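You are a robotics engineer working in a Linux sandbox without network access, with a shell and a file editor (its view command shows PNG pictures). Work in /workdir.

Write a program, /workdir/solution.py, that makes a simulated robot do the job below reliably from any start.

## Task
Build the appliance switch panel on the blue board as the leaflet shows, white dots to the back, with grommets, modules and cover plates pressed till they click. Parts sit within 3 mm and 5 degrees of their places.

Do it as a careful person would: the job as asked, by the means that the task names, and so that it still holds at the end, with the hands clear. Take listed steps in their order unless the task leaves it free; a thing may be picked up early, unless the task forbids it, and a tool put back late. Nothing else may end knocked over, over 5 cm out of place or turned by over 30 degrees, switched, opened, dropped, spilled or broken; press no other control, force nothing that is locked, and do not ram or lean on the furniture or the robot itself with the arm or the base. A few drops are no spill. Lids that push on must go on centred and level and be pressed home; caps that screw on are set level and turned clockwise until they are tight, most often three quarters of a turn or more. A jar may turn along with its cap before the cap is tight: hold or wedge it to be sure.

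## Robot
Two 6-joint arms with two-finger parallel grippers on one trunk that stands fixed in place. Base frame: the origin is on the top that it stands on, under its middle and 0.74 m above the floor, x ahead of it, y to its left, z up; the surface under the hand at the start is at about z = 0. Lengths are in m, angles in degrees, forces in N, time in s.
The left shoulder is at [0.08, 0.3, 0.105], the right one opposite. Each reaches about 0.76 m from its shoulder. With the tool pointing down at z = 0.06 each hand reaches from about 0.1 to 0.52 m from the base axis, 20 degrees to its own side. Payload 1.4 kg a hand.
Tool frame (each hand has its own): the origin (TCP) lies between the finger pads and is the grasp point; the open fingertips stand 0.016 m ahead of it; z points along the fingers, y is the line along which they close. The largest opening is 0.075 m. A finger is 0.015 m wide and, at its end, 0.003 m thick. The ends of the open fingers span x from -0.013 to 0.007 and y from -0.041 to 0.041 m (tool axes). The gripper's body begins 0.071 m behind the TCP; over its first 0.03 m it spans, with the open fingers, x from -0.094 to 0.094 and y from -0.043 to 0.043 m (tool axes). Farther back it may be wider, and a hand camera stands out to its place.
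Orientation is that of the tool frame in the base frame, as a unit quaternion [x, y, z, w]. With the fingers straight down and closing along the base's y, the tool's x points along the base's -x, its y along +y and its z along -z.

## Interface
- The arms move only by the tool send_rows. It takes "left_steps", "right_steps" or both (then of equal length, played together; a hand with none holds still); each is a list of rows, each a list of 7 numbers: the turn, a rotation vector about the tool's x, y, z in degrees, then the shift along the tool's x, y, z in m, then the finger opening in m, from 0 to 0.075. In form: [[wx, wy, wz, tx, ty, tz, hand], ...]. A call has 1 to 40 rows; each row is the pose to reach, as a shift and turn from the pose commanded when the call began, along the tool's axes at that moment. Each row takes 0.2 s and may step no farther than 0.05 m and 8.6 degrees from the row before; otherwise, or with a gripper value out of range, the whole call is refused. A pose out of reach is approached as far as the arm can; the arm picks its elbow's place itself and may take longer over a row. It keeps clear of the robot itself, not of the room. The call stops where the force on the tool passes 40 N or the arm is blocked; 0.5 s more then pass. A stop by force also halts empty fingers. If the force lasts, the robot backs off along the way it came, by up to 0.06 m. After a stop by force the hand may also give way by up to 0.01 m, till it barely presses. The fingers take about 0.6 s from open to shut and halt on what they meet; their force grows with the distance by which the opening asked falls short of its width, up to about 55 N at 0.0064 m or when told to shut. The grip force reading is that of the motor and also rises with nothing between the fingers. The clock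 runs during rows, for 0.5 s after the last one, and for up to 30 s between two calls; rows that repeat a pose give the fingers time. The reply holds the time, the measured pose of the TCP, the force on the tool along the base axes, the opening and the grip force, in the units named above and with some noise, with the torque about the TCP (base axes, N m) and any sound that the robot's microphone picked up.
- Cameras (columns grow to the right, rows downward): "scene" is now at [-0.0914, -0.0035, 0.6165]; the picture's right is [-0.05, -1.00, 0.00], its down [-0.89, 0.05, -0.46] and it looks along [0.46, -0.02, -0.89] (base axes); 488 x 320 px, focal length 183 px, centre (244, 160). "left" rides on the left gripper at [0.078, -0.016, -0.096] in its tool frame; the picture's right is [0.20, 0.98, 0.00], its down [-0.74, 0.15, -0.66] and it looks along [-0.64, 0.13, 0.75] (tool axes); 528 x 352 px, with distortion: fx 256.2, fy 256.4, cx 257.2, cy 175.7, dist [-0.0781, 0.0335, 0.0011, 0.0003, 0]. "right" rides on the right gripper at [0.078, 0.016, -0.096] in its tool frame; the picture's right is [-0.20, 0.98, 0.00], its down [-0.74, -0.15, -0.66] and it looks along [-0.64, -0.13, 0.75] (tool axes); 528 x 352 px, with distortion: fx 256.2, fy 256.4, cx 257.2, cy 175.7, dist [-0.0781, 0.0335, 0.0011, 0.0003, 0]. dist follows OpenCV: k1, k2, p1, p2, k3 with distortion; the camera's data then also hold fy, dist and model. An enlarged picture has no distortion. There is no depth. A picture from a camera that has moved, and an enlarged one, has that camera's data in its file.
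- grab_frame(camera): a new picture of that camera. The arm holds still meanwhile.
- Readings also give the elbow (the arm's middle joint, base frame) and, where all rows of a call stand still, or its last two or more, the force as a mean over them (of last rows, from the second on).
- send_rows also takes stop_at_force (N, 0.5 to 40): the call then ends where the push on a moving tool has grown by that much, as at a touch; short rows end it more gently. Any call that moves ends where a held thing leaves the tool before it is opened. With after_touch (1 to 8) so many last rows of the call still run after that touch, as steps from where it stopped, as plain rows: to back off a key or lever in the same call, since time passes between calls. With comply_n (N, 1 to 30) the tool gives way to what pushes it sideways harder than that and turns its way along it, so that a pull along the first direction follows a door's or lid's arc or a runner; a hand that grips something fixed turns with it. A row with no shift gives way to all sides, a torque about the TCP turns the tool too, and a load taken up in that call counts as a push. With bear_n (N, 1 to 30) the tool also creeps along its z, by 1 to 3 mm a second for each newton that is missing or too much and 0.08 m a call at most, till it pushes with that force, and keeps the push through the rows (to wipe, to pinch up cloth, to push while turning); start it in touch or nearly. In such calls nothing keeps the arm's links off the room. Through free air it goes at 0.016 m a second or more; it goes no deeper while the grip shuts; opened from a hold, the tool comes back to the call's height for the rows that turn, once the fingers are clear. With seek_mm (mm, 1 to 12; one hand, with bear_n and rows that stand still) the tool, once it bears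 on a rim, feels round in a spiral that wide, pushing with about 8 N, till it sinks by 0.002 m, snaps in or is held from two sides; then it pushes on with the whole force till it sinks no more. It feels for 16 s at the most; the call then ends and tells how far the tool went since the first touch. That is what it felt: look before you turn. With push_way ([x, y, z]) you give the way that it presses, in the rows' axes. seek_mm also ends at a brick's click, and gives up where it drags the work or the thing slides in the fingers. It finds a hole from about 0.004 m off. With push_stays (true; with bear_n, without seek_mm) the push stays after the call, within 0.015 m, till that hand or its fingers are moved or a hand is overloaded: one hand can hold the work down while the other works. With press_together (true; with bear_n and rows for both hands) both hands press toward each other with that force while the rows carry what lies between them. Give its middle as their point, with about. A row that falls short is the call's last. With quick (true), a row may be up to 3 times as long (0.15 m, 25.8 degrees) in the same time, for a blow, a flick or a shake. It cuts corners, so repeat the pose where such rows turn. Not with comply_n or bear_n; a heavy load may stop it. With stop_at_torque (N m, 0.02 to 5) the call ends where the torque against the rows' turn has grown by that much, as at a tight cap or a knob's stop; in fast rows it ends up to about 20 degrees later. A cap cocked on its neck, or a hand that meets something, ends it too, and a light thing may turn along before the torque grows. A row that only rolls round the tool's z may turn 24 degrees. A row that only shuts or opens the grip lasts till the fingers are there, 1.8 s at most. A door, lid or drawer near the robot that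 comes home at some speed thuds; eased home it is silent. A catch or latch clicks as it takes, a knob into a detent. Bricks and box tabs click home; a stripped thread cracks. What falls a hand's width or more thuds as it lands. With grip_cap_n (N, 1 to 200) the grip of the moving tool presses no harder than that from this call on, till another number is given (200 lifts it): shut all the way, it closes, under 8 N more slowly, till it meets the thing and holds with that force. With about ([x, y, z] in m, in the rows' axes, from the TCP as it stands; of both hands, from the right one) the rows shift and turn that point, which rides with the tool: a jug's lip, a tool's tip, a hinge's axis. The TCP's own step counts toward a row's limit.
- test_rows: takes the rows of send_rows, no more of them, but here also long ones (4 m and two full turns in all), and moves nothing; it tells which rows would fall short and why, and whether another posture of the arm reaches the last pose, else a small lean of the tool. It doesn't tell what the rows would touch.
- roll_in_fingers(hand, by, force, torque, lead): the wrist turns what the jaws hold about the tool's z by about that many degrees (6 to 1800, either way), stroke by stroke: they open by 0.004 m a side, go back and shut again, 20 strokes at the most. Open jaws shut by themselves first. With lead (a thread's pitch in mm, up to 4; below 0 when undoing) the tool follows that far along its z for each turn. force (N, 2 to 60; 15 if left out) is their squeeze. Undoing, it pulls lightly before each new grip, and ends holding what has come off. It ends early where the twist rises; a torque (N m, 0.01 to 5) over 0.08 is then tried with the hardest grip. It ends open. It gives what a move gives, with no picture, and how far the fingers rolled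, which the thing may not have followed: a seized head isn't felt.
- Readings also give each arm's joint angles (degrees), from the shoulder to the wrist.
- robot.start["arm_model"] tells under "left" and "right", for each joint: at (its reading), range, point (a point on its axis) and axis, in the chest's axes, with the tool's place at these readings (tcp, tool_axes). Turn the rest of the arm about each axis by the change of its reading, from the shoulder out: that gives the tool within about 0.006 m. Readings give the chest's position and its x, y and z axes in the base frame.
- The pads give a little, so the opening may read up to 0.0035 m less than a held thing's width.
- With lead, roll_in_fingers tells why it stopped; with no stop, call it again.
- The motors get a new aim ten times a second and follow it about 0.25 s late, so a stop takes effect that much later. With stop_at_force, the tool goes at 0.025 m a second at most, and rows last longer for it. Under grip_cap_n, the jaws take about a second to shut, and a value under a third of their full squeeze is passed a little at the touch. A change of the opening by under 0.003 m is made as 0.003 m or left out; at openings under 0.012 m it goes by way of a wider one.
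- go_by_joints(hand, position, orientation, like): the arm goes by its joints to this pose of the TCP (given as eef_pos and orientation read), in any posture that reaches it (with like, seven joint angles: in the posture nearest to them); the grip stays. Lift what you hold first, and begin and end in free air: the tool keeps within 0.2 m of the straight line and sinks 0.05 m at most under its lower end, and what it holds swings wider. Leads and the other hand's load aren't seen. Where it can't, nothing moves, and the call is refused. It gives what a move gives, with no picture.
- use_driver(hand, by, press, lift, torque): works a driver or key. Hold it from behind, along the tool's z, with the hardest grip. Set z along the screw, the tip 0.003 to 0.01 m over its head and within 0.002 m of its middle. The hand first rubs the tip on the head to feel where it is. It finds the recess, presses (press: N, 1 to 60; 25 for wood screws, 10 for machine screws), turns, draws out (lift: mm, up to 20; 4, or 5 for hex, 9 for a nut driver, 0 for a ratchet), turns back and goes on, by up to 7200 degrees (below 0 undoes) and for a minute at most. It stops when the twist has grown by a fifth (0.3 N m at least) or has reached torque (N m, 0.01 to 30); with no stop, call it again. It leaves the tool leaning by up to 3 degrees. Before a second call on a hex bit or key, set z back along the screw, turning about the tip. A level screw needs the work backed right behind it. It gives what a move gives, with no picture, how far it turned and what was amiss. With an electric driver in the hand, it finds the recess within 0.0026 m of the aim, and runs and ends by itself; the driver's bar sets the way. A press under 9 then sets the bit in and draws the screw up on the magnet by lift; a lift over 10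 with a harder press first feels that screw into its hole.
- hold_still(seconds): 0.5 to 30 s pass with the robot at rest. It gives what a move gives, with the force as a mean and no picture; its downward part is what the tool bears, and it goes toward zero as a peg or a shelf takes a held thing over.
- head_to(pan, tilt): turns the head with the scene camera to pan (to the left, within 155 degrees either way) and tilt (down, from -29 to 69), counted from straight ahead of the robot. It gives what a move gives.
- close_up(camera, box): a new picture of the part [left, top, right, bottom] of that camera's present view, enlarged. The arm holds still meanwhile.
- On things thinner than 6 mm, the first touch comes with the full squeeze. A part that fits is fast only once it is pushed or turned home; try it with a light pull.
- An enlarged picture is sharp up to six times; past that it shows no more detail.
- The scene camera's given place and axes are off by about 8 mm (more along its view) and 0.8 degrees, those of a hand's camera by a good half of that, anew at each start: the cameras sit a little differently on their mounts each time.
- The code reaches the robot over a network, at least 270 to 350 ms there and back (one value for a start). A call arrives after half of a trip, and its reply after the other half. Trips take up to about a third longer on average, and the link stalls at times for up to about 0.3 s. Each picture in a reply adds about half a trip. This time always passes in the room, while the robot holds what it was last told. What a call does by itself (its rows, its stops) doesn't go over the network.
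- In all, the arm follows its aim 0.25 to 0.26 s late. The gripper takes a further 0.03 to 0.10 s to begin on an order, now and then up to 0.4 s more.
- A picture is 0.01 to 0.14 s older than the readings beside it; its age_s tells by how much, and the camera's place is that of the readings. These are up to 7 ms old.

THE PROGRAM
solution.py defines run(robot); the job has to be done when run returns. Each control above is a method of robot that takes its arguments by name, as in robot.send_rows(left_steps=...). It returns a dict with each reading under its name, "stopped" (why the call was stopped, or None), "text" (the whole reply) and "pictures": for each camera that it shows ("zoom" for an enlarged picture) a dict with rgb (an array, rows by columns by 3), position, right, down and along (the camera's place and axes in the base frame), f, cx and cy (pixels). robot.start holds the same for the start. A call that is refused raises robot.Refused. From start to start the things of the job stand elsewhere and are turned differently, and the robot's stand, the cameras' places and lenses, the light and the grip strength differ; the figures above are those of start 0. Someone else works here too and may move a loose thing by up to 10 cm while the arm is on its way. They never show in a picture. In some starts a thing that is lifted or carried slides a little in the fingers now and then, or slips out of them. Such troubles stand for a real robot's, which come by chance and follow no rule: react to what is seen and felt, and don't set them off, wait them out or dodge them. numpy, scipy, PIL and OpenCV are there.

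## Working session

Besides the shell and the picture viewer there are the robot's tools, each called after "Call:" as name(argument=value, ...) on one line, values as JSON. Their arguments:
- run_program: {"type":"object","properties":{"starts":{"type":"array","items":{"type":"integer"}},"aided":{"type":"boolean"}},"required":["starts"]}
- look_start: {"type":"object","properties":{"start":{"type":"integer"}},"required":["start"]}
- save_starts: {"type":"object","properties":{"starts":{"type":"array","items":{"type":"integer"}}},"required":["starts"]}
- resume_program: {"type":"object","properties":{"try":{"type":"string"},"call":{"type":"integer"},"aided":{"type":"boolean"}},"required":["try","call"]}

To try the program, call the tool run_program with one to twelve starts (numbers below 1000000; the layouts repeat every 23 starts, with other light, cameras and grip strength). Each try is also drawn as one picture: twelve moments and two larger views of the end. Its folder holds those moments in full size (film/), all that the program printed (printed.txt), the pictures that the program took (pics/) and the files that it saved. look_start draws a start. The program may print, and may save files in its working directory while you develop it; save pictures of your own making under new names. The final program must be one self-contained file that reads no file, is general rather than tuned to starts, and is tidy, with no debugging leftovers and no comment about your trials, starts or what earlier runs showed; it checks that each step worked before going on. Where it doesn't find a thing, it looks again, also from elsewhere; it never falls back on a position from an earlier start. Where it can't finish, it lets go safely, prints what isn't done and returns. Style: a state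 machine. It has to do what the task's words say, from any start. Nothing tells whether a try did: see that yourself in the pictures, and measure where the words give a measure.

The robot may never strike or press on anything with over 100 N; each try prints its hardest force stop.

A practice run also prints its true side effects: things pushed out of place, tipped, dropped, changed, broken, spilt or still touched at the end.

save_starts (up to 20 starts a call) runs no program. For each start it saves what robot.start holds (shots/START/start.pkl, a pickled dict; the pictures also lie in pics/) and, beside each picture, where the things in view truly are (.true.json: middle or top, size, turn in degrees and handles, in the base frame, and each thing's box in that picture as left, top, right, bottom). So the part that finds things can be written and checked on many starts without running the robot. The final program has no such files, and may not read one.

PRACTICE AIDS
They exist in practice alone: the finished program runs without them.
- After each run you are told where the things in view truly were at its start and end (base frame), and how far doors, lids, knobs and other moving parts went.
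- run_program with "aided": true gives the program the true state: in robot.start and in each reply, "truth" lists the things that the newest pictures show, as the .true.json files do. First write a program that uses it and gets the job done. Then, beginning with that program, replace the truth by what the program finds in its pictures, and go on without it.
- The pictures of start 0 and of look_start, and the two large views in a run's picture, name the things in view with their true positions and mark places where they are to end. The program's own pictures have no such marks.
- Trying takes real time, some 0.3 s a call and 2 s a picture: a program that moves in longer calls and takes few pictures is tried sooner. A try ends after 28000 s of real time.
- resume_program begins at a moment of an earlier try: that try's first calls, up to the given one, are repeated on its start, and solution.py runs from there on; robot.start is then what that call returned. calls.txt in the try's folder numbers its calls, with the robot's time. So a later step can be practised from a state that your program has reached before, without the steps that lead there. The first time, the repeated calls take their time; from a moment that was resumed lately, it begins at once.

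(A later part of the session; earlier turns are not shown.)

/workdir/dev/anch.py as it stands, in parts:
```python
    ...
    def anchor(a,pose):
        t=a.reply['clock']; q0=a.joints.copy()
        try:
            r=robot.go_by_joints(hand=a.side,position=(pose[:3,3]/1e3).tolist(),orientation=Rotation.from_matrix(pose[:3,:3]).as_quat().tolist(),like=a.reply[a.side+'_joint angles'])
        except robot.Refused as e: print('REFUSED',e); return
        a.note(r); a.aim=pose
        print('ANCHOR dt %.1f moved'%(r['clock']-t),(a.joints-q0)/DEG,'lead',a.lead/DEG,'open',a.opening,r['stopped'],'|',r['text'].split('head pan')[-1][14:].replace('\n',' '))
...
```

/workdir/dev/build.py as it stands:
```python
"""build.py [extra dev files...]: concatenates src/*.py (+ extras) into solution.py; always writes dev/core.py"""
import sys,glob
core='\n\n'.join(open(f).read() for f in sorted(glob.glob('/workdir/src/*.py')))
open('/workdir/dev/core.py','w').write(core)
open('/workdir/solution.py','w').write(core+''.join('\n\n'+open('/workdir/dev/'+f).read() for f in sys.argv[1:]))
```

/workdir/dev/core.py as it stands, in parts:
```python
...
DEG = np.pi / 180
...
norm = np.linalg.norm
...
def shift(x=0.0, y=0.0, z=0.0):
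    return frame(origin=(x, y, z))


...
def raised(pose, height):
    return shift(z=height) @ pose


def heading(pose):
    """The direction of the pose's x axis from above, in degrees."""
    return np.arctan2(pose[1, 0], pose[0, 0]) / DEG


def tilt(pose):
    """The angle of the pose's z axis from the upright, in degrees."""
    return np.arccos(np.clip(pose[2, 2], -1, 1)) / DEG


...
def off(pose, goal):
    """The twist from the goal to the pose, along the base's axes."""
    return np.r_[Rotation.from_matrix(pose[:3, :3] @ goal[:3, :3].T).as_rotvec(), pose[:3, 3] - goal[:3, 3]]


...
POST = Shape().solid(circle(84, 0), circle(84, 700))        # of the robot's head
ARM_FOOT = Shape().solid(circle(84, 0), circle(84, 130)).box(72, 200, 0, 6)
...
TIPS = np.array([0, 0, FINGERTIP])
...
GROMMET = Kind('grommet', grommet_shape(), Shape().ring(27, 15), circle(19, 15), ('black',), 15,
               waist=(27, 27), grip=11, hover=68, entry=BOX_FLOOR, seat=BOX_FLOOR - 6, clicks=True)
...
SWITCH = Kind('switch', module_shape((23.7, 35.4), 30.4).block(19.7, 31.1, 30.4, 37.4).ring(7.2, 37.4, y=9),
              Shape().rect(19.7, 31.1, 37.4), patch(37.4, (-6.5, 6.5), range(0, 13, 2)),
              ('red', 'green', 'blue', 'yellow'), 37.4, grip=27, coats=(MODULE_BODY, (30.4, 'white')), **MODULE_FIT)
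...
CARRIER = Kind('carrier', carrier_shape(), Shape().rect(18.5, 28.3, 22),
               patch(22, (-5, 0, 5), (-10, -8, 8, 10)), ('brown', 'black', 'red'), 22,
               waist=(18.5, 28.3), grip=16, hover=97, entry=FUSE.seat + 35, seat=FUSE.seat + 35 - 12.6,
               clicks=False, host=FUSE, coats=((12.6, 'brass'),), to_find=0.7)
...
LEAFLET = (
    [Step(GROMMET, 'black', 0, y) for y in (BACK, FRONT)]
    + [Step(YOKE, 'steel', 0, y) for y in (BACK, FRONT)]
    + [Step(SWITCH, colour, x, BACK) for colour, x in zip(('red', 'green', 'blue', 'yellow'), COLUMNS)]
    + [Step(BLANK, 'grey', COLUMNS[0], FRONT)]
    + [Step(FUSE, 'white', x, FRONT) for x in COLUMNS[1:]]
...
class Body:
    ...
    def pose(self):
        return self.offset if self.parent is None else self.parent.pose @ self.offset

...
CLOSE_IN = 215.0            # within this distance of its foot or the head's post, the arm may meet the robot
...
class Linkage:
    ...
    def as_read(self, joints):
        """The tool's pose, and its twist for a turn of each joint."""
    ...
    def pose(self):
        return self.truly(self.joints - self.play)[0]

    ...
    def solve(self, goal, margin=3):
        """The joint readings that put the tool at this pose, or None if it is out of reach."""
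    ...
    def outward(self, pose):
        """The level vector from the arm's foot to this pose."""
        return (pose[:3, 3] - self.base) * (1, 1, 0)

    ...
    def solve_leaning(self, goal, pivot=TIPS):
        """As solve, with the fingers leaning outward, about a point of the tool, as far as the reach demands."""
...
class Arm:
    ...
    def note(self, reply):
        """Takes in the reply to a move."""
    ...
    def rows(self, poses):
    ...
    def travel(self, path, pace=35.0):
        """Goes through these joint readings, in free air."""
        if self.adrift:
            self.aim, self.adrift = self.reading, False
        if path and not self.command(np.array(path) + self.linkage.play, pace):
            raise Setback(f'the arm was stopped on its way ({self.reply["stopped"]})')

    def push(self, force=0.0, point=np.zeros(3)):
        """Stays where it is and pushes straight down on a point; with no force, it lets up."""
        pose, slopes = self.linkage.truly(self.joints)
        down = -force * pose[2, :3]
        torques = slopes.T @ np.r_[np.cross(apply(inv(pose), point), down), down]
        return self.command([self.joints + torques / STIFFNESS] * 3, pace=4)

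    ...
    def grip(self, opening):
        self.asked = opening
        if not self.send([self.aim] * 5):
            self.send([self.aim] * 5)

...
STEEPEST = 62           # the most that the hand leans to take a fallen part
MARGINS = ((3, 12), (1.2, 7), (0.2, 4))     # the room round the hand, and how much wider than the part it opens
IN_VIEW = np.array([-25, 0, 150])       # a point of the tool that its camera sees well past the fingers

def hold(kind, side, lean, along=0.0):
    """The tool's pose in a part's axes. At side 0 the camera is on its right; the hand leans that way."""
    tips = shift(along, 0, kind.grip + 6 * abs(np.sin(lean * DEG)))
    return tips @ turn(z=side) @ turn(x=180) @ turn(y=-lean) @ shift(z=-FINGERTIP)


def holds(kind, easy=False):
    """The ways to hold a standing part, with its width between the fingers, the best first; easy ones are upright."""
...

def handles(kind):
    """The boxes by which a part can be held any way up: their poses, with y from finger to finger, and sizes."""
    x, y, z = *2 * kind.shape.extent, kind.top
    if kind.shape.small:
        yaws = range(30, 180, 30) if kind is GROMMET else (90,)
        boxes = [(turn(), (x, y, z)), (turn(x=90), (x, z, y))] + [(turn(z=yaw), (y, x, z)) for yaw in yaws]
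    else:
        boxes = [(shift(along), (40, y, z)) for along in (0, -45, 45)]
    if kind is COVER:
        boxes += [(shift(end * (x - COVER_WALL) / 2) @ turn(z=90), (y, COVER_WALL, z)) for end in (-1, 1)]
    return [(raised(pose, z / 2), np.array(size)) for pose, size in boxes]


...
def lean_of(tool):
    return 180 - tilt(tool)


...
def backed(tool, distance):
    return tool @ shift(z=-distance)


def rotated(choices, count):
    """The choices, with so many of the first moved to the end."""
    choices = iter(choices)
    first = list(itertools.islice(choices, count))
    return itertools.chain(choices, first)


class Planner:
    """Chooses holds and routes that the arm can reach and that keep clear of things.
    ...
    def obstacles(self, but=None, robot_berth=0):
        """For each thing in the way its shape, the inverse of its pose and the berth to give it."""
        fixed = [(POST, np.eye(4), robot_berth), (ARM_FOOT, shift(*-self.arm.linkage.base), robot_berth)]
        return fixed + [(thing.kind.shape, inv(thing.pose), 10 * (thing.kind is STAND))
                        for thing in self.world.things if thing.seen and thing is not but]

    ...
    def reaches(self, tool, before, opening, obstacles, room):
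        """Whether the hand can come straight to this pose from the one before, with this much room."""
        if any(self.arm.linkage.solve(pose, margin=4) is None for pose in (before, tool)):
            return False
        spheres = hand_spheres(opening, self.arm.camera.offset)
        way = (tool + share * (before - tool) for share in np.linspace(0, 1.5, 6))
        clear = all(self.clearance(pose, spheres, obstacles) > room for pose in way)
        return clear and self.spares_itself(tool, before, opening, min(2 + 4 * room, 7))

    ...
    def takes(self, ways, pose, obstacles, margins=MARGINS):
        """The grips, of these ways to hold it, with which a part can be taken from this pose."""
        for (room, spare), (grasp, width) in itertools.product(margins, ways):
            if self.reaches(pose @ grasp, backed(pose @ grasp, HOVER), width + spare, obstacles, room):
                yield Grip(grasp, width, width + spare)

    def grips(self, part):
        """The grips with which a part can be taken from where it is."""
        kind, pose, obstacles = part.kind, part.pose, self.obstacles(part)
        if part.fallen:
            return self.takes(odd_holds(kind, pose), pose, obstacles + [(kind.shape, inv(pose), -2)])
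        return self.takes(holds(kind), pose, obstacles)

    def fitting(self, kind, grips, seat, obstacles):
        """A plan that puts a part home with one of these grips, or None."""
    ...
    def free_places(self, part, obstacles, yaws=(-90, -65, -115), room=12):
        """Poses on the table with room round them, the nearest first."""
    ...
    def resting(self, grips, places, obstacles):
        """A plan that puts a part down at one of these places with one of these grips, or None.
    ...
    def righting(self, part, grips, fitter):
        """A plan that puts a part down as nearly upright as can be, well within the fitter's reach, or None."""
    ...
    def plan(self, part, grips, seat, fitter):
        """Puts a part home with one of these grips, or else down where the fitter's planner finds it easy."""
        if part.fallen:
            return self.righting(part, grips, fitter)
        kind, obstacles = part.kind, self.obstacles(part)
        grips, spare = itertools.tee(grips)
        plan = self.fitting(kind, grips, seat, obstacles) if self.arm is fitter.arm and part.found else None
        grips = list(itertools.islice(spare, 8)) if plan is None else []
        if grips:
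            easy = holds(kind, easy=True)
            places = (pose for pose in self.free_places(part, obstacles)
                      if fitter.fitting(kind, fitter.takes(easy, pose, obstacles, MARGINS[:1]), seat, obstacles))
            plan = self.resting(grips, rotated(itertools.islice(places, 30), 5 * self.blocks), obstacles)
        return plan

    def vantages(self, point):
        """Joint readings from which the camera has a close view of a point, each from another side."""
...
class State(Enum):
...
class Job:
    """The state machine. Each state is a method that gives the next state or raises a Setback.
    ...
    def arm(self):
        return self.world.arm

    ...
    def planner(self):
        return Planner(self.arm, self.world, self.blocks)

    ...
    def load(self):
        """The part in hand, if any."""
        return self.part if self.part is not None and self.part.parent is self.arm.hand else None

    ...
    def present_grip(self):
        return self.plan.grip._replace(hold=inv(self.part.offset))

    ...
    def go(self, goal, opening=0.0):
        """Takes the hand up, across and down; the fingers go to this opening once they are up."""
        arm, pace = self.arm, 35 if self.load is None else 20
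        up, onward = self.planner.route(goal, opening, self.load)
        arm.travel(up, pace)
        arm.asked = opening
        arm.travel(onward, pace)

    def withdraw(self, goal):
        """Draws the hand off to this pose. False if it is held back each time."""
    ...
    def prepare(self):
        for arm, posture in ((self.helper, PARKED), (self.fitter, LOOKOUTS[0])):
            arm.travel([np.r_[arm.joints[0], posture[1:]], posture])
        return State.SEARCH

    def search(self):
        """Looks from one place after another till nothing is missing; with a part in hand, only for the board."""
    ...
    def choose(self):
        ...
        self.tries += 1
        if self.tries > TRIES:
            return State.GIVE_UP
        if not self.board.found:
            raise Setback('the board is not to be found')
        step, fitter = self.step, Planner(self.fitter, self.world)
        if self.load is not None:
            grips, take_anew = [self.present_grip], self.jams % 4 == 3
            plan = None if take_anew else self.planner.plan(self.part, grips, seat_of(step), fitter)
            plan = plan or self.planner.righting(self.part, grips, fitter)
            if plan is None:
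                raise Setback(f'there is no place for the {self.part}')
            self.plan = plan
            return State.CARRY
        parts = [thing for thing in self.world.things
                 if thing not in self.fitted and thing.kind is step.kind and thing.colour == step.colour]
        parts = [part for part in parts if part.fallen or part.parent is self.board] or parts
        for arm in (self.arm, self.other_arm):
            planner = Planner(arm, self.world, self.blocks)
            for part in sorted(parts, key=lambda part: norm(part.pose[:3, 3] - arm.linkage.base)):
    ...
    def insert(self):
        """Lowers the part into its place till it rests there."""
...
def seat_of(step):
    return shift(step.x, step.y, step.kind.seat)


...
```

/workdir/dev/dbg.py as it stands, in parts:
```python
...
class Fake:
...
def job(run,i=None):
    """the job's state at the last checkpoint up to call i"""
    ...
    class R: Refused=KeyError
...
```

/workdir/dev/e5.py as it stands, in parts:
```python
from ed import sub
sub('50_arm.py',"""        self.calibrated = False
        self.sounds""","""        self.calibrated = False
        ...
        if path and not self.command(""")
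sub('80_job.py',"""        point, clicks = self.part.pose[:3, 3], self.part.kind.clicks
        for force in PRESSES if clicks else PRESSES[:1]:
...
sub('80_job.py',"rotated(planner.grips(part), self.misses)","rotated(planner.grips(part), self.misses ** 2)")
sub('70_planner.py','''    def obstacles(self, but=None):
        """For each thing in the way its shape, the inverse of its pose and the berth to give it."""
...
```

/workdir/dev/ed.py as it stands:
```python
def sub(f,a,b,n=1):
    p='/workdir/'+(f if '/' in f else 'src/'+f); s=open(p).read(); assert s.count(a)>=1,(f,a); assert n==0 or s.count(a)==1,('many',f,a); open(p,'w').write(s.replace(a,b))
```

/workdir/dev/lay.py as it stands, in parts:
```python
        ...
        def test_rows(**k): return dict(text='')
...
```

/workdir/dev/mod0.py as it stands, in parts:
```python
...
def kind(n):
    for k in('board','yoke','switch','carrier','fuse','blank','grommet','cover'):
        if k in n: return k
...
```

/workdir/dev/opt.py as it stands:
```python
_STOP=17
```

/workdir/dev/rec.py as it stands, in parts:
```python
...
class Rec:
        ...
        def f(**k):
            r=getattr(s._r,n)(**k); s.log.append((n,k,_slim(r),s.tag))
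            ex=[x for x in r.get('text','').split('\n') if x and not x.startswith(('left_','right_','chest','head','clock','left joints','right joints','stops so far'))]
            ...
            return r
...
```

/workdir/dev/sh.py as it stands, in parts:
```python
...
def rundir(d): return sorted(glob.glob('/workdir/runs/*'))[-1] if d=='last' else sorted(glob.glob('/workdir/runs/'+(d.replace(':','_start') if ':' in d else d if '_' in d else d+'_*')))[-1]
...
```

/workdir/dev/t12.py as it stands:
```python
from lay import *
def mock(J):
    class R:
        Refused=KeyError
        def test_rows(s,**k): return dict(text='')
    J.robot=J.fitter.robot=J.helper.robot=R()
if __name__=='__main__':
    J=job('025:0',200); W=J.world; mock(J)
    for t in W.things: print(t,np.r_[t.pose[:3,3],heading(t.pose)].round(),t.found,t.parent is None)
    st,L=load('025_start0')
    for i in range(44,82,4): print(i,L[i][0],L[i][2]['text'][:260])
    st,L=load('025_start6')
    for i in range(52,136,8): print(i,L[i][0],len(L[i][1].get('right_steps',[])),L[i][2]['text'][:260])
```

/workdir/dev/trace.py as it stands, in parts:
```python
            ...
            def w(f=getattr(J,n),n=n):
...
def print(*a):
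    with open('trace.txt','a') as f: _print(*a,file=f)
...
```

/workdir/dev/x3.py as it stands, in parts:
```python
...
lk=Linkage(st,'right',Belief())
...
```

```bash
cd /workdir/dev; export OMP_NUM_THREADS=1; python3 brief.py 038:130 775 1200 | cut -c1-700; python3 x3.py 038:130 790:830 | cut -c1-175; for r in 035:107 034:61; do python3 brief.py $r | grep 'red carrier' | cut -c1-200; done; python3 sh.py 038:130 3 0.8 781:830
```

```text
781 red carrier at [ 141. -312. -0.] side 180 lean 44 RELAY
808 red carrier at [ 140. -298. 0.] side 180 lean 44 RELAY 904:swa 913:sea
984 red carrier at [ 139. -282. 0.] side 180 lean 29 RELAY LEFT <>> 985 stopped in row 18 (left hand): the arm was blocked (arm near the other arm)> <APPROACH: the arm was stopped on its way (stopped in row 18 (left hand): the arm was blocked (arm near the other arm))> 986:rec 987:swa 993:sea 1093:swa 1098:sea
1173 red carrier at [ 135. -283. 0.] side 180 lean 36 RELAY LEFT <>> 1174 stopped in row 18 (left hand): the arm was blocked (arm near the other arm)> <APPROACH: the arm was stopped on its way (stopped in row 18 (left hand): the arm was blocked (arm near the other arm))> 1175:rec 1176:swa 1182:sea 1182:hun <L1187 -> <L1194 2.00 t6 1.86 t24 1.85 t33 @133,-283,10> <L1201 2.01 t2 @133,-282,9>
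790 app tips [ 141.1 -311.9   16.8] z [-3.8 39.1] F [ 0.4 -2.3 -0.3] q [-59.8  12.  140.   68.7  73.5  17.1] lead [ 0.3  0.4 -0.4 -0.8  0.1  0.3] 
791 app tips [ 141.  -311.1   17.7] z [-4.1 39.6] F [ 0.  -0.4 -0.5] q [-59.9  12.2 139.9  69.   73.5  17. ] lead [ 0.2  0.2 -0.2 -0.2 -0.2  0.2] 
792 app tips [ 140.4 -309.9   20.2] z [-3.8 39.8] F [ 0.5 -0.7 -0.8] q [-60.1  11.8 140.   69.7  73.3  17. ] lead [ 0.4  0.6 -0.2 -0.1 -0.3  0.3] 
795 cho tips [ 140.5 -309.7   20.1] z [-3.8 39.8] F [ 0.1 -0.1  0.1] q [-60.   11.9 140.   69.7  73.2  17. ] lead [ 0.3  0.5 -0.2 -0.1 -0.3  0.3] 
799 cho tips [ 140.5 -309.6   20.1] z [-3.9 39.8] F [-1.   0.2  0.4] q [-60.   11.9 140.   69.7  73.2  16.9] lead [ 0.2  0.5 -0.2 -0.1 -0.3  0.3] 
809 app tips [ 145.2 -309.7   51.9] z [-4.2 39.9] F [-0.6 -0.3 -1. ] q [-58.7   6.8 136.5  78.2  72.5  17.9] lead [ 0.4  0.3 -0.6 -0.  -0.4  0.3] 
810 app tips [ 147.4 -309.6   56.4] z [-8.6 39.4] F [ 0.  -0.6  0. ] q [-53.4   8.2 133.9  80.   73.2  16.4] lead [ 0.6  0.7 -0.8  0.1  0.3  0. ] 
812 app tips [ 142.6 -311.    37.7] z [-9.8 39.2] F [0.3 0.5 0.2] q [-53.8  11.5 135.7  75.4  74.5  15.4] lead [ 0.3  0.2 -0.  -0.4  0.2  0.1] 
814 app tips [ 135.8 -292.7   26.1] z [-9.6 40.1] F [ 0.1 -1.7  1.1] q [-52.7  11.4 140.9  71.1  73.1  16.3] lead [ 0.7  0.3  0.1 -2.   0.1  0.8] 
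815 app tips [ 139.3 -292.3   23.2] z [-9.  39.8] F [ 0.1 -0.3  1.7] q [-52.1  11.5 141.   70.2  72.4  17. ] lead [ 0.8  0.4  0.1 -2.7  0.8  0.6] 
816 app tips [ 140.6 -294.1   20.1] z [-8.8 39.3] F [ 0.4 -1.6  1.2] q [-52.   11.5 141.   69.3  72.5  17.2] lead [ 0.7  0.3  0.1 -2.4  1.5  0.3] 
817 app tips [ 140.1 -294.6   19.5] z [-8.9 39.2] F [ 0.6 -0.3  2.5] q [-52.2  11.5 141.1  69.1  72.7  17. ] lead [ 0.7  0.3  0.1 -2.   1.9  0.1] 
818 app tips [ 138.8 -294.5   19.3] z [-9.4 39. ] F [-0.1  0.2  1.4] q [-51.9  11.5 141.1  69.2  73.1  17. ] lead [ 0.4  0.3  0.  -1.7  2.  -0. ] 
819 app tips [ 137.4 -294.8   19.7] z [-9.6 38.9] F [ 0.6 -0.6  1.5] q [-52.1  11.3 141.1  69.4  73.4  16.9] lead [ 0.4  0.5 -0.1 -1.5  1.7 -0. ] 
758 red carrier at [ 142. -310. -0.] side 180 lean 37 RELAY c(o28 x0.0 z-0.2 r0) 783:set 789:sea
789 red carrier at [ 270. -359. 0.] c(o28 x0.0 z-0.4 r0) 808:ali.... 822:ins (0.0 0.2 -0.1) F6 (-0.1 -0.1 0.0)
701 red carrier at [ 141. -311. -0.] side 180 lean 37 RELAY c(o28 x0.5 z0.6 r1) 716:set 723:sea
723 red carrier at [ 270. -360. 0.] c(o28 x-0.3 z-0.3 r0) 737:ali... 742:ins (-0.6 0.5 0.7) F6 (-0.5 0.4 0.2)
8
```

View /workdir/pics/m.png

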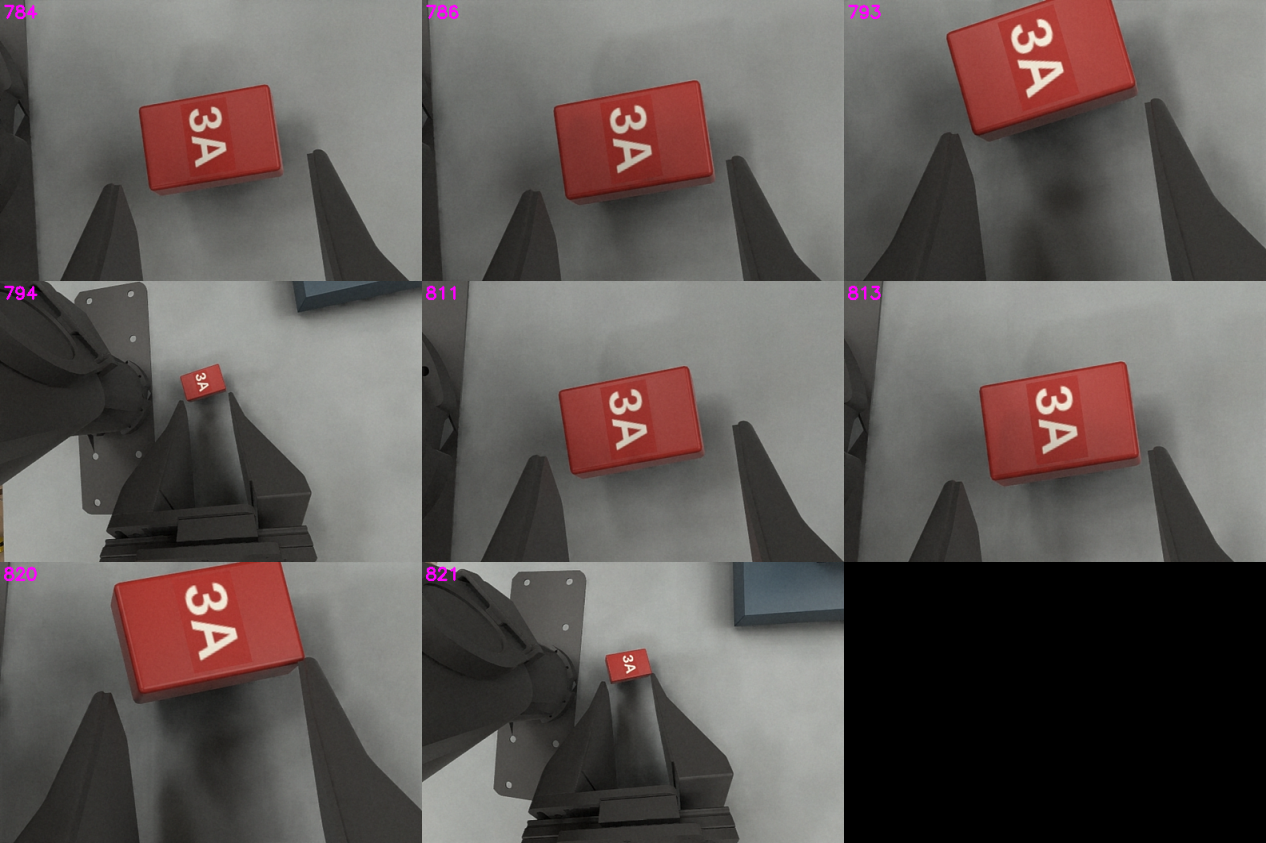

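```bash
cd /workdir/dev; cat selfmap2.py; echo ------; cat selfan2.py | head -40; echo -----; grep -n "def mock" -A12 t12.py; export OMP_NUM_THREADS=1; python3 brief.py 038:138 340 2000 | sed -E 's/<L[0-9]+ [^>]*>|<L[0-9]+ ->//g' | cut -c1-420
```

```text
def run(robot):
    J=Job(robot); J.prepare(); arm=J.fitter; L=arm.linkage
    arm.travel([np.radians([-30,0,110,60,90,0])]); arm.grip(31)
    G=shift(117,-365); way=L.outward(G)/norm(L.outward(G)); steps=np.arange(36,-27,-2)
    print('side', *['%7d'%l for l in range(-60,-5,5)])
    for side in range(30,211,15):
        o=''
        for lean in range(-60,-5,5):
            T=G@hold(GROMMET,side,lean); m=[]
            for P in (T,backed(T,22)):
                poses=[raised(shift(*way*120)@P,60),shift(*way*70)@P]+[shift(*way*d)@P for d in steps]
                if L.solve(P,0) is None: m.append(None); continue
                t=robot.test_rows(**arm.rows(poses,31))['text']; f=re.search(r'fall short: row ([\d, ]*)\(',t)
                bad=[int(x) for x in f[1].split(',')] if f else []; bad=[b for b in bad if b>2]
                m.append(-steps[bad[0]-3]-1 if bad else 27)
            o+='%8s'%('-' if None in m else '%d/%d'%tuple(m))
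        print('%3d '%side,o)
------
from dbg import *
from scipy.optimize import least_squares
D=pickle.load(open('selfD.pkl','rb'))
st=pickle.load(open('/workdir/shots/0/start.pkl','rb'))
class R: start=st
J=Job(R); L=J.fitter.linkage; mount=J.fitter.mount
T=np.array([shift(*-L.base)@d[5] for d in D]); op=np.array([d[4] for d in D]); Q=np.array([d[6] for d in D])
def seg(p,a,b):
    t=np.clip(((p-a)*(b-a)).sum(-1)/((b-a)**2).sum(-1),0,1); return norm(p-a-t[...,None]*(b-a),axis=-1)
def box(p,c,h):
    d=np.abs(p-c)-h; return norm(np.maximum(d,0),axis=1)+np.minimum(d.max(1),0)
u=np.c_[np.cos(Q[:,0]),np.sin(Q[:,0]),0*op]
def model(x,detail=False):
    cam=x[0:4]; side=x[4:9]; side2=x[9:14]; body=x[14:]
    out=[]
    S=[(np.tile(cam[:3],(len(op),1)),cam[3])]
    for s in (side,side2):
        for k in(-1,1): S.append((np.c_[s[0]+0*op,k*(s[1]+s[4]*op),s[2]+0*op],s[3]))
    for p,r in S:
        w=np.einsum('nij,nj->ni',T[:,:3,:3],p)+T[:,:3,3]
        out.append(seg(w,u*body[0],u*body[0]+[0,0,body[1]])-r-45)
        out.append(box(w,np.array([body[2],0,0]),np.array([50,body[3],body[4]]))-r)
    out=np.array(out)
    return (out.min(0),out.argmin(0)) if detail else out.min(0)
best=None; rng=np.random.default_rng(0)
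for t in range(12):
    x0=np.r_[89,19,-110,27, 0,45,-85,22,0.1, 0,30,-66,10,.5, 15,130,-10,80,70]; x0=x0*(1+.2*rng.normal(size=len(x0))*(t>0))
    r=least_squares(model,x0,loss='soft_l1',f_scale=2,max_nfev=60)
    if best is None or r.cost<best.cost: best=r
r=best
print(r.x.round(1)); e,k=model(r.x,True); print(np.percentile(e,[0,1,5,25,50,75,95,99,100]),np.bincount(k))
for i in np.argsort(-np.abs(e))[:15]: print(np.round(D[i][:5]),round(D[i][7]),np.degrees(Q[i]).round(),e[i].round(),k[i])
-----
2:def mock(J):
3-    class R:
4-        Refused=KeyError
5-        def test_rows(s,**k): return dict(text='')
6-    J.robot=J.fitter.robot=J.helper.robot=R()
7-if __name__=='__main__':
8-    J=job('025:0',200); W=J.world; mock(J)
9-    for t in W.things: print(t,np.r_[t.pose[:3,3],heading(t.pose)].round(),t.found,t.parent is None)
10-    st,L=load('025_start0')
11-    for i in range(44,82,4): print(i,L[i][0],L[i][2]['text'][:260])
12-    st,L=load('025_start6')
13-    for i in range(52,136,8): print(i,L[i][0],len(L[i][1].get('right_steps',[])),L[i][2]['text'][:260])

355 black grommet at [ 117. -365. -0.] side -59 lean 29 RELAY <>> 361 OOR: row 4 (row 4: the arm would meet the robot's body; short by 0.004 m and 0.0 degrees)> <APPROACH: the fingers meet something at the black grommet> 362:rec 363:sea
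480 black grommet at [ 494. -188. -0.] side 29 c(o25 x0.6 z-0.6 r0) 507:ali... 515:ins (-0.2 -0.5 1.4) SNAP F16 647:hun                               <HUNT: the black grommet is not to be found> 833:rec 834:sea 958:hun                                   <HUNT: the black grommet is not to be found> 1169:rec 1170:sea 1300:hun     1327:sea
1479 black grommet at [ 118. -365. -0.] lean 45 RELAY FALLEN t1 w27 pick45 put45 ->t0 [ 210. -480.] <APPROACH: the fingers meet something at the black grommet> 1485:rec 1486:sea
1656 black grommet at [ 117. -366. 2.] lean 45 RELAY FALLEN t0 w27 pick45 put45 ->t0 [ 210. -480.] <APPROACH: the fingers meet something at the black grommet> 1663:rec 1664:sea 1664:hun     1692:sea
1812 black grommet at [ 118. -365. 0.] side 135 lean 37 RELAY c(o24 x1.4 z-0.0 r0) 1825:set 1839:sea
1839 black grommet at [ 180. -480. 0.] side 180 c(o24 x0.3 z-0.6 r0) 1853:ali.... 1868:ins (0.0 -0.1 1.3) SNAP F23
1885 steel yoke at [123. 7. -0.] c(o49 x-0.1 z-0.7 r0) 1901:ali... 1911:ins (-0.5 0.3 0.1) F7 (-0.3 0.1 0.4)
1928 steel yoke at [279. 118. 0.] lean 6 c(o49 x1.0 z-0.6 r0) 1951:ali... 1956:ins (0.2 0.4 0.6) F7 (-0.3 -0.1 0.3)
1970 red switch at [ 395. -342. 0.] c(o35 x0.8 z-0.5 r0) 1987:ali... 1992:ins (0.4 0.1 1.3)
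```

```bash
cd /workdir/dev; cat > selfmap3.py <<'EOF'
def run(robot):
    J=Job(robot); J.prepare(); arm=J.fitter; L=arm.linkage
    arm.travel([np.radians([-30,0,110,60,90,0])]); arm.grip(38)
    radii=np.arange(110,36,-2); leans=(-60,-52,-44,-36,-28,-20,20,28,36,44,52)
    print('side', *['%7d'%l for l in leans])
    for side in range(0,360,15):
        o=''
        for lean in leans:
            m=[]
            T=shift(*L.base)@hold(CARRIER,side,lean)
            for P in (T,backed(T,22)):
                ok=[r for r in radii if L.solve(shift(r)@P,2) is not None]
                if not ok or ok[0]!=radii[0]: m.append(None); continue
                lo=min(r for r in ok if all(x in ok for x in radii if x>r))
                path=[L.solve_leaning(raised(shift(200)@P,60)),L.solve_leaning(shift(150)@P)]
                if any(p is None for p in path): m.append(None); continue
                poses=[L.as_read(p)[0] for p in path]+[shift(r)@P for r in radii if r>=lo]
                t=robot.test_rows(**arm.rows(poses))['text']; f=re.search(r'fall short: row ([\d, ]*)\(',t)
                bad=[int(x) for x in f[1].split(',')] if f else []; bad=[b for b in bad if b>2]
                m.append(radii[bad[0]-3]+1 if bad else -lo)
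            o+='%8s'%('-' if None in m else '%d/%d'%tuple(m))
        print('%3d '%side,o)
EOF
python3 build.py selfmap3.py
```

```text
(no output)
```

Call:
run_program(starts=[130])

```text
start 130: the program ran to its end; ended at 187 s after 324 calls; force stops 0; side effects: none; picture: runs/040_start130/film.png
truly, at the start (base frame, m): blue mounting board middle [0.316, -0.14, 0.033], turned -86.0 degrees; grid yoke middle [0.213, 0.119, 0.004], turned -101.0 degrees; grid yoke middle [0.307, 0.091, 0.004], turned -84.0 degrees; brown fuse carrier middle [0.141, -0.267, 0.011], turned -128.0 degrees; black fuse carrier middle [0.136, -0.193, 0.011], turned -101.0 degrees; red fuse carrier middle [0.143, -0.313, 0.011], turned -86.0 degrees; brass cover plate middle [0.41, 0.062, 0.008], turned -93.0 degrees; cable grommet middle [0.481, -0.211, 0.008], turned -87.0 degrees; brass cover plate middle [0.49, 0.075, 0.008], turned -90.0 degrees; red switch module middle [0.404, -0.333, 0.019], turned -86.0 degrees; green switch module middle [0.32, -0.279, 0.019], turned -87.0 degrees; blue switch module middle [0.412, -0.453, 0.019], turned -86.0 degrees; yellow switch module middle [0.32, -0.39, 0.019], turned -95.0 degrees; grey blank module middle [0.383, -0.285, 0.018], turned -90.0 degrees; white fuse module middle [0.324, -0.34, 0.018], turned -82.0 degrees; white fuse module middle [0.421, -0.406, 0.018], turned -79.0 degrees
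truly, at the end (base frame, m): blue mounting board middle [0.316, -0.14, 0.033], turned -86.0 degrees; grid yoke middle [0.213, 0.119, 0.004], turned -101.0 degrees; grid yoke middle [0.307, 0.091, 0.004], turned -84.0 degrees; brown fuse carrier middle [0.141, -0.267, 0.011], turned -128.0 degrees; black fuse carrier middle [0.136, -0.193, 0.011], turned -101.0 degrees; red fuse carrier middle [0.143, -0.313, 0.011], turned -86.0 degrees; cable grommet middle [0.191, -0.442, 0.008], turned -125.0 degrees; brass cover plate middle [0.41, 0.062, 0.008], turned -93.0 degrees; cable grommet middle [0.481, -0.211, 0.008], turned -87.0 degrees; brass cover plate middle [0.49, 0.075, 0.008], turned -90.0 degrees; red switch module middle [0.404, -0.333, 0.019], turned -86.0 degrees; green switch module middle [0.32, -0.279, 0.019], turned -87.0 degrees; blue switch module middle [0.412, -0.453, 0.019], turned -86.0 degrees; yellow switch module middle [0.32, -0.39, 0.019], turned -95.0 degrees; grey blank module middle [0.383, -0.285, 0.018], turned -90.0 degrees; white fuse module middle [0.324, -0.34, 0.018], turned -82.0 degrees
side     -60     -52     -44     -36     -28     -20      20      28      36      44      52
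  0         -       -       -       -       -       -       -       -       -       -       -
 15         -       -       -       -       -       -       -       -       -       -       -
 30   111/111 111/111 111/111 111/111 111/111 111/111       -       -       -       -       -
 45   111/111 111/111 111/111 111/111 111/111 111/111       -       -       -       -       -
 60   111/111 111/111 111/111 111/111 111/111 111/111       -       -       -       -       -
 75   105/105 105/105 105/105 105/105 111/109 111/111       -       -       -       -       -
 90     85/81   85/77   85/75   89/87   99/97 103/101 111/109       -       -       -       -
105     67/59   67/59   65/59   73/67   83/79   93/91 111/111 111/111       -       -       -
120     57/49   59/49   59/53   61/55   67/65   79/77 111/111 111/111 111/111       -       -
135         -   51/43   55/45   55/49   57/53   65/65 111/111 111/111 111/111       -       -
150         -  47/-38   49/39   57/43   63/45   67/53 111/111 111/111 111/111       -       -
165         -       -   55/43   67/53   79/59   91/73 111/111 111/111 111/111       -       -
180         -       -   63/49   75/61   91/75  109/89 111/111 111/111 111/111       -       -
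195         -       -   69/55   81/67   95/81  111/93 111/111 111/111 111/111       -       -
210         -   63/47   71/59   83/69   97/79  111/93 111/111 111/111 111/111       -       -
225         -   67/53   75/63   89/73   99/83  111/95 111/111 111/111 111/111       -       -
240     67/49   75/59   83/71   91/77   97/83   97/87 111/111 111/111 111/111       -       -
255     79/61   83/73   89/77   91/77   87/79   93/89 111/111 111/111       -       -       -
270     91/83   93/83   91/79   89/85   97/95  101/99 109/107       -       -       -       -
285   109/111 109/111 111/109 111/107 111/107 109/109       -       -       -       -       -
300   111/111 111/111 111/111 111/111 111/111 111/111       -       -       -       -       -
315   111/111 111/111 111/111 111/111 111/111 111/111       -       -       -       -       -
330   111/111 111/111 111/111 111/111 111/111 111/111       -       -       -       -       -
345         -       -       -       -       -       -       -       -       -       -       -
```

```bash
cd /workdir/dev; export OMP_NUM_THREADS=1; python3 x3.py 038:138 355:364 | cut -c1-175; cat > nf.py <<'EOF'
from dbg import *
from t12 import mock
run,i=sys.argv[1],int(sys.argv[2]); J=job(run,i); mock(J); J.arm.grip=lambda o:None
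st,L=load(rundir(run).split('/')[-1]); lk=J.fitter.linkage
part=min([t for t in J.world.things if t not in J.fitted and t.seen],key=lambda t:norm(lk.outward(t.pose))); print(part,part.pose[:3,3],heading(part.pose),norm(lk.outward(part.pose)),part.found,part.fallen)
P=Planner(J.fitter,J.world); b=np.arctan2(*lk.outward(part.pose)[1::-1])/DEG
for m in MARGINS:
    o=[]
    for g in P.takes(holds(part.kind),part.pose,P.obstacles(part),[m]):
        T=part.pose@g.hold; q=lk.solve(T); R=lk.as_read(q)[0]; lean=np.sign(R[2,0])*lean_of(R)
        if lean<-25: o.append('%d/%d:r%d'%((heading(R)-b)%360,lean,norm(lk.outward(R@shift(*TIPS)))))
    print(m,len(o),' '.join(o[:60]))
EOF
python3 nf.py 038:138 363; python3 - <<'EOF'
import pickle,collections,re
st,L=pickle.load(open('/workdir/runs/038_start138/log.pkl','rb'))
for i in range(363,480,9): print(i,L[i][0],L[i][2]['text'][:200].replace('\n',' '))
EOF
```

```text
356 app tips [ 133.9 -387.5   48.1] z [-14.3  23.9] F [ 0.4 -0.1  0.5] q [-54.6   7.1 124.1  77.8  87.9   3.7] lead [-0.2 -0.5  0.5  0.5  0.2  0. ] 
358 app tips [ 121.8 -375.1   35.7] z [-14.9  24.8] F [ 1.5 -0.1  1.3] q [-55.6   6.4 129.1  74.8  88.2   3.5] lead [-0.3  0.   0.9 -0.8  0.3  0.1] 
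359 app tips [ 123.  -377.3   31.1] z [-14.7  24.5] F [0.1 0.9 0.1] q [-55.5   7.  129.3  73.5  88.3   3.7] lead [-0.2 -0.1  1.  -1.   0.3  0. ] 
361 app tips [ 117.  -369.6   15.6] z [-14.7  24.4] F [-0.4  1.4  0. ] q [-55.6   7.1 133.4  69.3  88.4   3.7] lead [0. 0. 0. 0. 0. 0.] 
362 rec tips [ 117.1 -369.5   15.6] z [-14.7  24.4] F [-0.4 -0.1 -0.4] q [-55.6   7.1 133.4  69.3  88.4   3.7] lead [-0.  0. -0.  0.  0. -0.] 
363 cho tips [ 117.1 -369.4   15.6] z [-14.7  24.4] F [ 0.1 -0.7  0.8] q [-55.6   7.1 133.4  69.3  88.4   3.7] lead [-0.1  0.  -0.   0.   0.  -0. ] 
black grommet [ 117.27 -365.23    0.  ] 179.27536909770168 86.73228744781458 True False
(3, 12) 0 
(1.2, 7) 0 
(0.2, 4) 0 
363 send_rows clock: 512.9 left_eef_pos: [0.1768, 0.4388, 0.2003] left_orientation: [-0.411, 0.885, 0.093, 0.197] left_contact_force: [-0.5, -0.1, 0.6] left_mean force: [0.03, -0.03, 0.09] left_wrist_torque: [0.03,
372 test_rows right hand would fall short: row 11, 12, 13 (row 11: the arm would meet the robot's body; short by 0.011 m and 0.0 degrees; another posture of the arm reaches the last pose)
381 test_rows every row is in reach
390 test_rows right hand would fall short: row 11, 12, 13 (row 11: the arm would meet the robot's body; short by 0.011 m and 0.0 degrees; another posture of the arm reaches the last pose)
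399 test_rows right hand would fall short: row 10, 11, 12, 13, 14 (row 10: the arm would meet the robot's body; short by 0.012 m and 0.0 degrees; no clear posture reaches the last pose from here)
408 test_rows right hand would fall short: row 12, 13 (row 12: the arm would meet the robot's body; short by 0.021 m and 0.0 degrees; another posture of the arm reaches the last pose)
417 test_rows every row is in reach
426 test_rows right hand would fall short: row 9, 10, 11, 12, 13, 14 (row 9: the arm would meet the robot's body; short by 0.005 m and 3.0 degrees; no clear posture reaches the last pose from here)
435 test_rows right hand would fall short: row 10, 11, 12, 13, 14 (row 10: the arm would meet the robot's body; short by 0.003 m and 0.0 degrees; no clear posture reaches the last pose from here; it does with the t
444 test_rows right hand would fall short: row 10, 11, 12, 13, 14 (row 10: the arm would meet the robot's body; short by 0.011 m and 0.0 degrees; no clear posture reaches the last pose from here)
453 test_rows right hand would fall short: row 10, 11, 12, 13, 14 (row 10: the arm would meet the robot's body; short by 0.016 m and 0.0 degrees; no clear posture reaches the last pose from here)
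462 test_rows right hand would fall short: row 10, 11, 12, 13, 14 (row 10: the arm would meet the robot's body; short by 0.018 m and 0.0 degrees; no clear posture reaches the last pose from here)
471 test_rows every row is in reach
```

```bash
cd /workdir/dev; export OMP_NUM_THREADS=1; sed -i 's/lean=np.sign(R\[2,0\])/lean=-np.sign(R[2,0])/' nf.py; python3 nf.py 038:138 363; python3 nf.py 038:130 770; python3 nf.py 038:130 822;  python3 - <<'EOF'
import pickle,collections,re
st,L=pickle.load(open('/workdir/runs/038_start130/log.pkl','rb'))
for i in range(715,784): 
    if L[i][0]=='test_rows': print(i,re.sub(r'right hand would fall short|the arm would meet the robot.s body|degrees.*','',L[i][2]['text'][:200].replace('\n',' '))[:60],end=' | ')
EOF
```

```text
black grommet [ 117.27 -365.23    0.  ] 179.27536909770168 86.73228744781458 True False
(3, 12) 26 94/-28:r87 109/-28:r87 124/-29:r87 153/-29:r88 168/-29:r88 184/-29:r88 199/-30:r89 259/-37:r89 94/-35:r86 109/-35:r86 124/-36:r86 154/-36:r87 168/-36:r87 184/-36:r88 94/-42:r86 109/-43:r86 124/-43:r86 154/-43:r86 169/-43:r87 124/-49:r86 139/-29:r87 154/-49:r86 169/-49:r86 139/-36:r87 139/-43:r86 139/-49:r86
(1.2, 7) 32 94/-28:r87 109/-28:r87 124/-29:r87 153/-29:r88 168/-29:r88 184/-29:r88 199/-30:r89 214/-30:r89 229/-37:r89 259/-37:r89 274/-37:r89 94/-35:r86 109/-35:r86 124/-36:r86 154/-36:r87 168/-36:r87 184/-36:r88 214/-37:r88 79/-42:r86 94/-42:r86 109/-43:r86 124/-43:r86 154/-43:r86 169/-43:r87 109/-49:r86 124/-49:r86 139/-29:r87 154/-49:r86 169/-49:r86 139/-36:r87 139/-43:r86 139/-49:r86
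(0.2, 4) 33 259/-30:r90 94/-28:r87 109/-28:r87 124/-29:r87 153/-29:r88 168/-29:r88 184/-29:r88 199/-30:r89 214/-30:r89 229/-37:r89 259/-37:r89 274/-37:r89 94/-35:r86 109/-35:r86 124/-36:r86 154/-36:r87 168/-36:r87 184/-36:r88 214/-37:r88 79/-42:r86 94/-42:r86 109/-43:r86 124/-43:r86 154/-43:r86 169/-43:r87 109/-49:r86 124/-49:r86 139/-29:r87 154/-49:r86 169/-49:r86 139/-36:r87 139/-43:r86 139/-49:r86
red carrier [ 141.25 -311.75   -0.01] -85.09942173251056 82.02321932970817 True False
(3, 12) 5 105/-30:r80 105/-37:r80 105/-44:r81 195/-31:r82 196/-38:r82
(1.2, 7) 5 105/-30:r80 105/-37:r80 105/-44:r81 195/-31:r82 196/-38:r82
(0.2, 4) 5 105/-30:r80 105/-37:r80 105/-44:r81 195/-31:r82 196/-38:r82
red carrier [ 137.76 -282.95    0.02] -75.18996079086568 79.463887478422 True False
(3, 12) 1 94/-37:r78
(1.2, 7) 2 275/-37:r83 94/-37:r78
(0.2, 4) 2 275/-37:r83 94/-37:r78
715 every row is in reach | 717 every row is in reach | 718 every row is in reach | 730 every row is in reach | 749 : row 9, 10, 11, 12, 13, 14 (row 9: ; short by 0.006 m and 1 | 750 : row 11, 12, 13, 14 (row 11: ; short by 0.015 m and 0.0  | 752 : row 10, 11, 12, 13, 14 (row 10: ; short by 0.015 m and 0.0 | 754 : row 12, 14 (row 12: ; short by 0.021 m and 0.0  | 756 : row 11, 12, 13 (row 11: ; short by 0.007 m and 0.0  | 757 : row 12 (row 12: ; short by 0.009 m and 0.0  | 759 : row 10, 11, 12, 13, 14 (row 10: ; short by 0.018 m and 0.0 | 760 : row 12, 13, 14 (row 12: ; short by 0.017 m and 0.0  | 762 : row 10, 11, 12, 13, 14 (row 10: ; short by 0.015 m and 0.0 | 764 : row 12, 14 (row 12: ; short by 0.008 m and 0.0  | 766 : row 11, 12, 13 (row 11: ; short by 0.007 m and 0.0  | 767 : row 12 (row 12: ; short by 0.009 m and 0.0  | 769 : row 11, 12, 13, 14 (row 11: ; short by 0.017 m and 0.0  | 771 : row 9, 10, 11, 12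, 13, 14 (row 9: ; short by 0.008 m and 0 | 773 : row 13, 14 (row 13: ; short by 0.011 m and 0.0  | 775 : row 10, 11, 12, 13, 14 (row 10: ; short by 0.01 m and 0.0  | 777 every row is in reach | 779 : row 12, 13 (row 12: ; short by 0.021 m and 0.0  | 780 every row is in reach | 781 every row is in reach | 
```

```bash
cd /workdir/dev; export OMP_NUM_THREADS=1; python3 - <<'EOF'
import pickle,collections,re
st,L=pickle.load(open('/workdir/runs/038_start138/log.pkl','rb'))
print(''.join('S' if L[i][0]!='test_rows' else '+' if 'every row' in L[i][2]['text'] else '-' for i in range(250,482)))
from dbg import *
from t12 import mock
J=job('038:138',363); mock(J); J.arm.grip=lambda o:None; lk=J.fitter.linkage
part=min([t for t in J.world.things if t not in J.fitted and t.seen],key=lambda t:norm(lk.outward(t.pose))); P=Planner(J.fitter,J.world); b=np.arctan2(*lk.outward(part.pose)[1::-1])/DEG
ob=P.obstacles(part); easy=holds(part.kind,easy=True); seat=seat_of(J.step)
places=list(itertools.islice((p for p in P.free_places(part,ob) if P.fitting(part.kind,P.takes(easy,p,ob,MARGINS[:1]),seat,ob)),30))
print([(tuple(p[:2,3].round().astype(int).tolist()),round(heading(p))) for p in places][::3])
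for g in P.takes(holds(part.kind),part.pose,ob,MARGINS[:1]):
    T=part.pose@g.hold; pl=P.resting([g],places,ob)
    print('%d/%d'%((heading(T)-b)%360,lean_of(T)), pl and pl.goal[:2,3].round(),end='; ')
EOF
```

```text
--+--------------S-----------------------+---------------S------------+----------+++------+----+---S++++++SSSSSSSS-----------------+-----------------------------------+---------------------------------------+++------+----+---++++++S
[((180, -480), -90), ((210, -480), -90), ((240, -450), -90), ((240, -480), -90), ((270, -450), -90), ((270, -480), -90), ((300, -450), -90), ((390, -480), -90), ((420, -390), -90), ((180, -60), -90)]
122/10 [ 180. -480.]; 107/20 [ 180. -480.]; 122/20 [ 180. -480.]; 92/29 [ 180. -480.]; 107/30 [ 180. -480.]; 122/30 [ 180. -480.]; 137/10 [ 180. -480.]; 152/30 [ 180. -480.]; 167/30 [ 180. -480.]; 182/30 [ 180. -480.]; 197/30 [ 180. -480.]; 257/37 [ 180. -120.]; 92/36 None; 107/37 None; 122/37 None; 152/37 None; 167/37 None; 182/37 None; 137/20 [ 180. -480.]; 92/43 None; 107/44 None; 122/44 None; 152/44 None; 167/44 None; 122/50 None; 137/30 [ 180. -480.]; 152/50 None; 167/50 None; 137/37 None; 137/44 None; 137/50 None; 
```

```bash
cd /workdir/dev; export OMP_NUM_THREADS=1; python3 - <<'EOF'
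from ed import sub
sub('50_arm.py','''    def push(self, force=0.0, point=np.zeros(3)):''','''    def anchor(self):
        """Sets the robot's aim to the one kept here, as rows that fall only a little short part them unannounced."""
        if norm(self.linkage.outward(self.aim)) > CLOSE_IN:
            with suppress(self.robot.Refused):
                self.note(self.robot.go_by_joints(
                    hand=self.side, position=(self.aim[:3, 3] / 1e3).tolist(),
                    orientation=Rotation.from_matrix(self.aim[:3, :3]).as_quat().tolist(),
                    like=self.reply[self.side + '_joint angles']))

    def push(self, force=0.0, point=np.zeros(3)):''')
sub('80_job.py','''        arm.travel(onward, pace)
''','''        arm.travel(onward, pace)
        arm.anchor()
''')
sub('70_planner.py','''MARGINS = ((3, 12), (1.2, 7), (0.2, 4))     # the room round the hand, and how much wider than the part it opens
''','''# The room round the hand, and how much wider than the part it opens.
MARGINS = ((3, 12), (1.2, 12), (1.2, 7), (0.2, 12), (0.2, 7), (0.2, 4))
AT_FOOT = 110.0         # within this distance of its foot, the arm gets at a part from few sides
''')
sub('70_planner.py','''def handles(kind):''','''def askew_holds(kind):
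    """As holds, but steep and across the corners, for a part whose sides face the wrong way."""
    if kind is GROMMET or not kind.shape.small:
        return []
    ways = itertools.product((15, -15, 30, -30), (0, 180, 270, 90), (-37, -44, -50))
    grasps = [hold(kind, side + skew, lean) for skew, side, lean in ways]
    return [(grasp, np.abs(grasp[:2, 1]) @ kind.waist) for grasp in grasps]


def handles(kind):''')
sub('70_planner.py',"opening, min(2 + 4 * room, 7))","opening, 2 + 4 * room)")
sub('70_planner.py','''        return self.takes(holds(kind), pose, obstacles)
''','''        at_foot = norm(self.arm.linkage.outward(pose)) < AT_FOOT
        return self.takes(holds(kind) + (askew_holds(kind) if at_foot else []), pose, obstacles)
''')
sub('70_planner.py','''            plan = self.resting(grips, rotated(itertools.islice(places, 30), 5 * self.blocks), obstacles)
        return plan
''','''            plan = self.resting(grips, rotated(itertools.islice(places, 30), 5 * self.blocks), obstacles)
            plan = plan or self.righting(part, grips, fitter)
        return plan
''')
sub('70_planner.py','''        fixed = [(POST, np.eye(4), robot_berth), (ARM_FOOT, shift(*-self.arm.linkage.base), robot_berth)]
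''','''        x, y, _ = self.arm.linkage.base
        fixed = [(POST, np.eye(4), robot_berth), (ARM_FOOT, shift(-x, -y), robot_berth), (ARM_FOOT, shift(-x, y), 40)]
''')
sub('80_job.py','''            plan = None if take_anew else self.planner.plan(self.part, grips, seat_of(step), fitter)
            plan = plan or self.planner.righting(self.part, grips, fitter)
            if plan is None:
''','''            plan = None if take_anew else self.planner.plan(self.part, grips, seat_of(step), fitter)
            plan = plan or self.planner.righting(self.part, grips, fitter)
            if plan is None:
''')
EOF
cat > skew.py <<'EOF'
def _meddle(J,robot):
    """picks parts askew, wherever they are, and relays them"""
    todo=[(k,c,s) for k,c,s in ((CARRIER,'red',None),(CARRIER,'red',15),(CARRIER,'red',30),(CARRIER,'red',105),(CARRIER,'red',120),(SWITCH,'green',-15),(SWITCH,'green',30),(SWITCH,'green',75),(SWITCH,'green',120))]
    J.n=0
    def choose(f=J.choose):
        P=J.planner; seat=seat_of(LEAFLET[14])
        if J.load is not None:
            J.plan=P.plan(J.part,[J.present_grip],seat,P); print('   replanned',J.plan.on_board,J.part.found); return State.CARRY
        while todo:
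            k,c,s=todo.pop(0); part=[t for t in J.world.things if t.kind is k and t.colour==c][0]
            if not part.found: J.part=part; todo.insert(0,(k,c,s)); print('LOST'); return State.HUNT
            if s is None: grips=P.grips(part)
            else:
                ways=[w for w in askew_holds(k) if abs((heading(w[0])-s+90)%180-90)<2]
                grips=P.takes(ways,part.pose,P.obstacles(part),MARGINS[:3])
            plan=P.plan(part,grips,seat,P)
            if plan and not plan.on_board: J.part,J.plan=part,plan; print('SKEW',s,'width %.1f'%plan.grip.width,'yaw %.0f'%heading(part.pose)); return State.APPROACH
            print('SKEW',s,'no plan')
        return State.FINISH
    J.choose=choose
    def grasp(f=J.grasp):
        try: return f()
        finally: print('   opening %.1f'%J.arm.opening, 'in hand',J.load and off(J.present_grip.hold,J.plan.grip.hold)*_U,'tilt %.0f'%tilt(J.part.pose))
    J.grasp=grasp
EOF
python3 build.py rec.py opt.py skew.py trace.py; python3 -c "
from core import *
print([(round(heading(g)),round(float(w),1)) for g,w in askew_holds(CARRIER)][::3])"
```

```text
[(15, 32.1), (-165, 32.1), (-75, 25.2), (105, 25.2), (-15, 32.1), (165, 32.1), (-105, 25.2), (75, 25.2), (30, 33.8), (-150, 33.8), (-60, 30.2), (120, 30.2), (-30, 33.8), (150, 33.8), (-120, 30.2), (60, 30.2)]
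```

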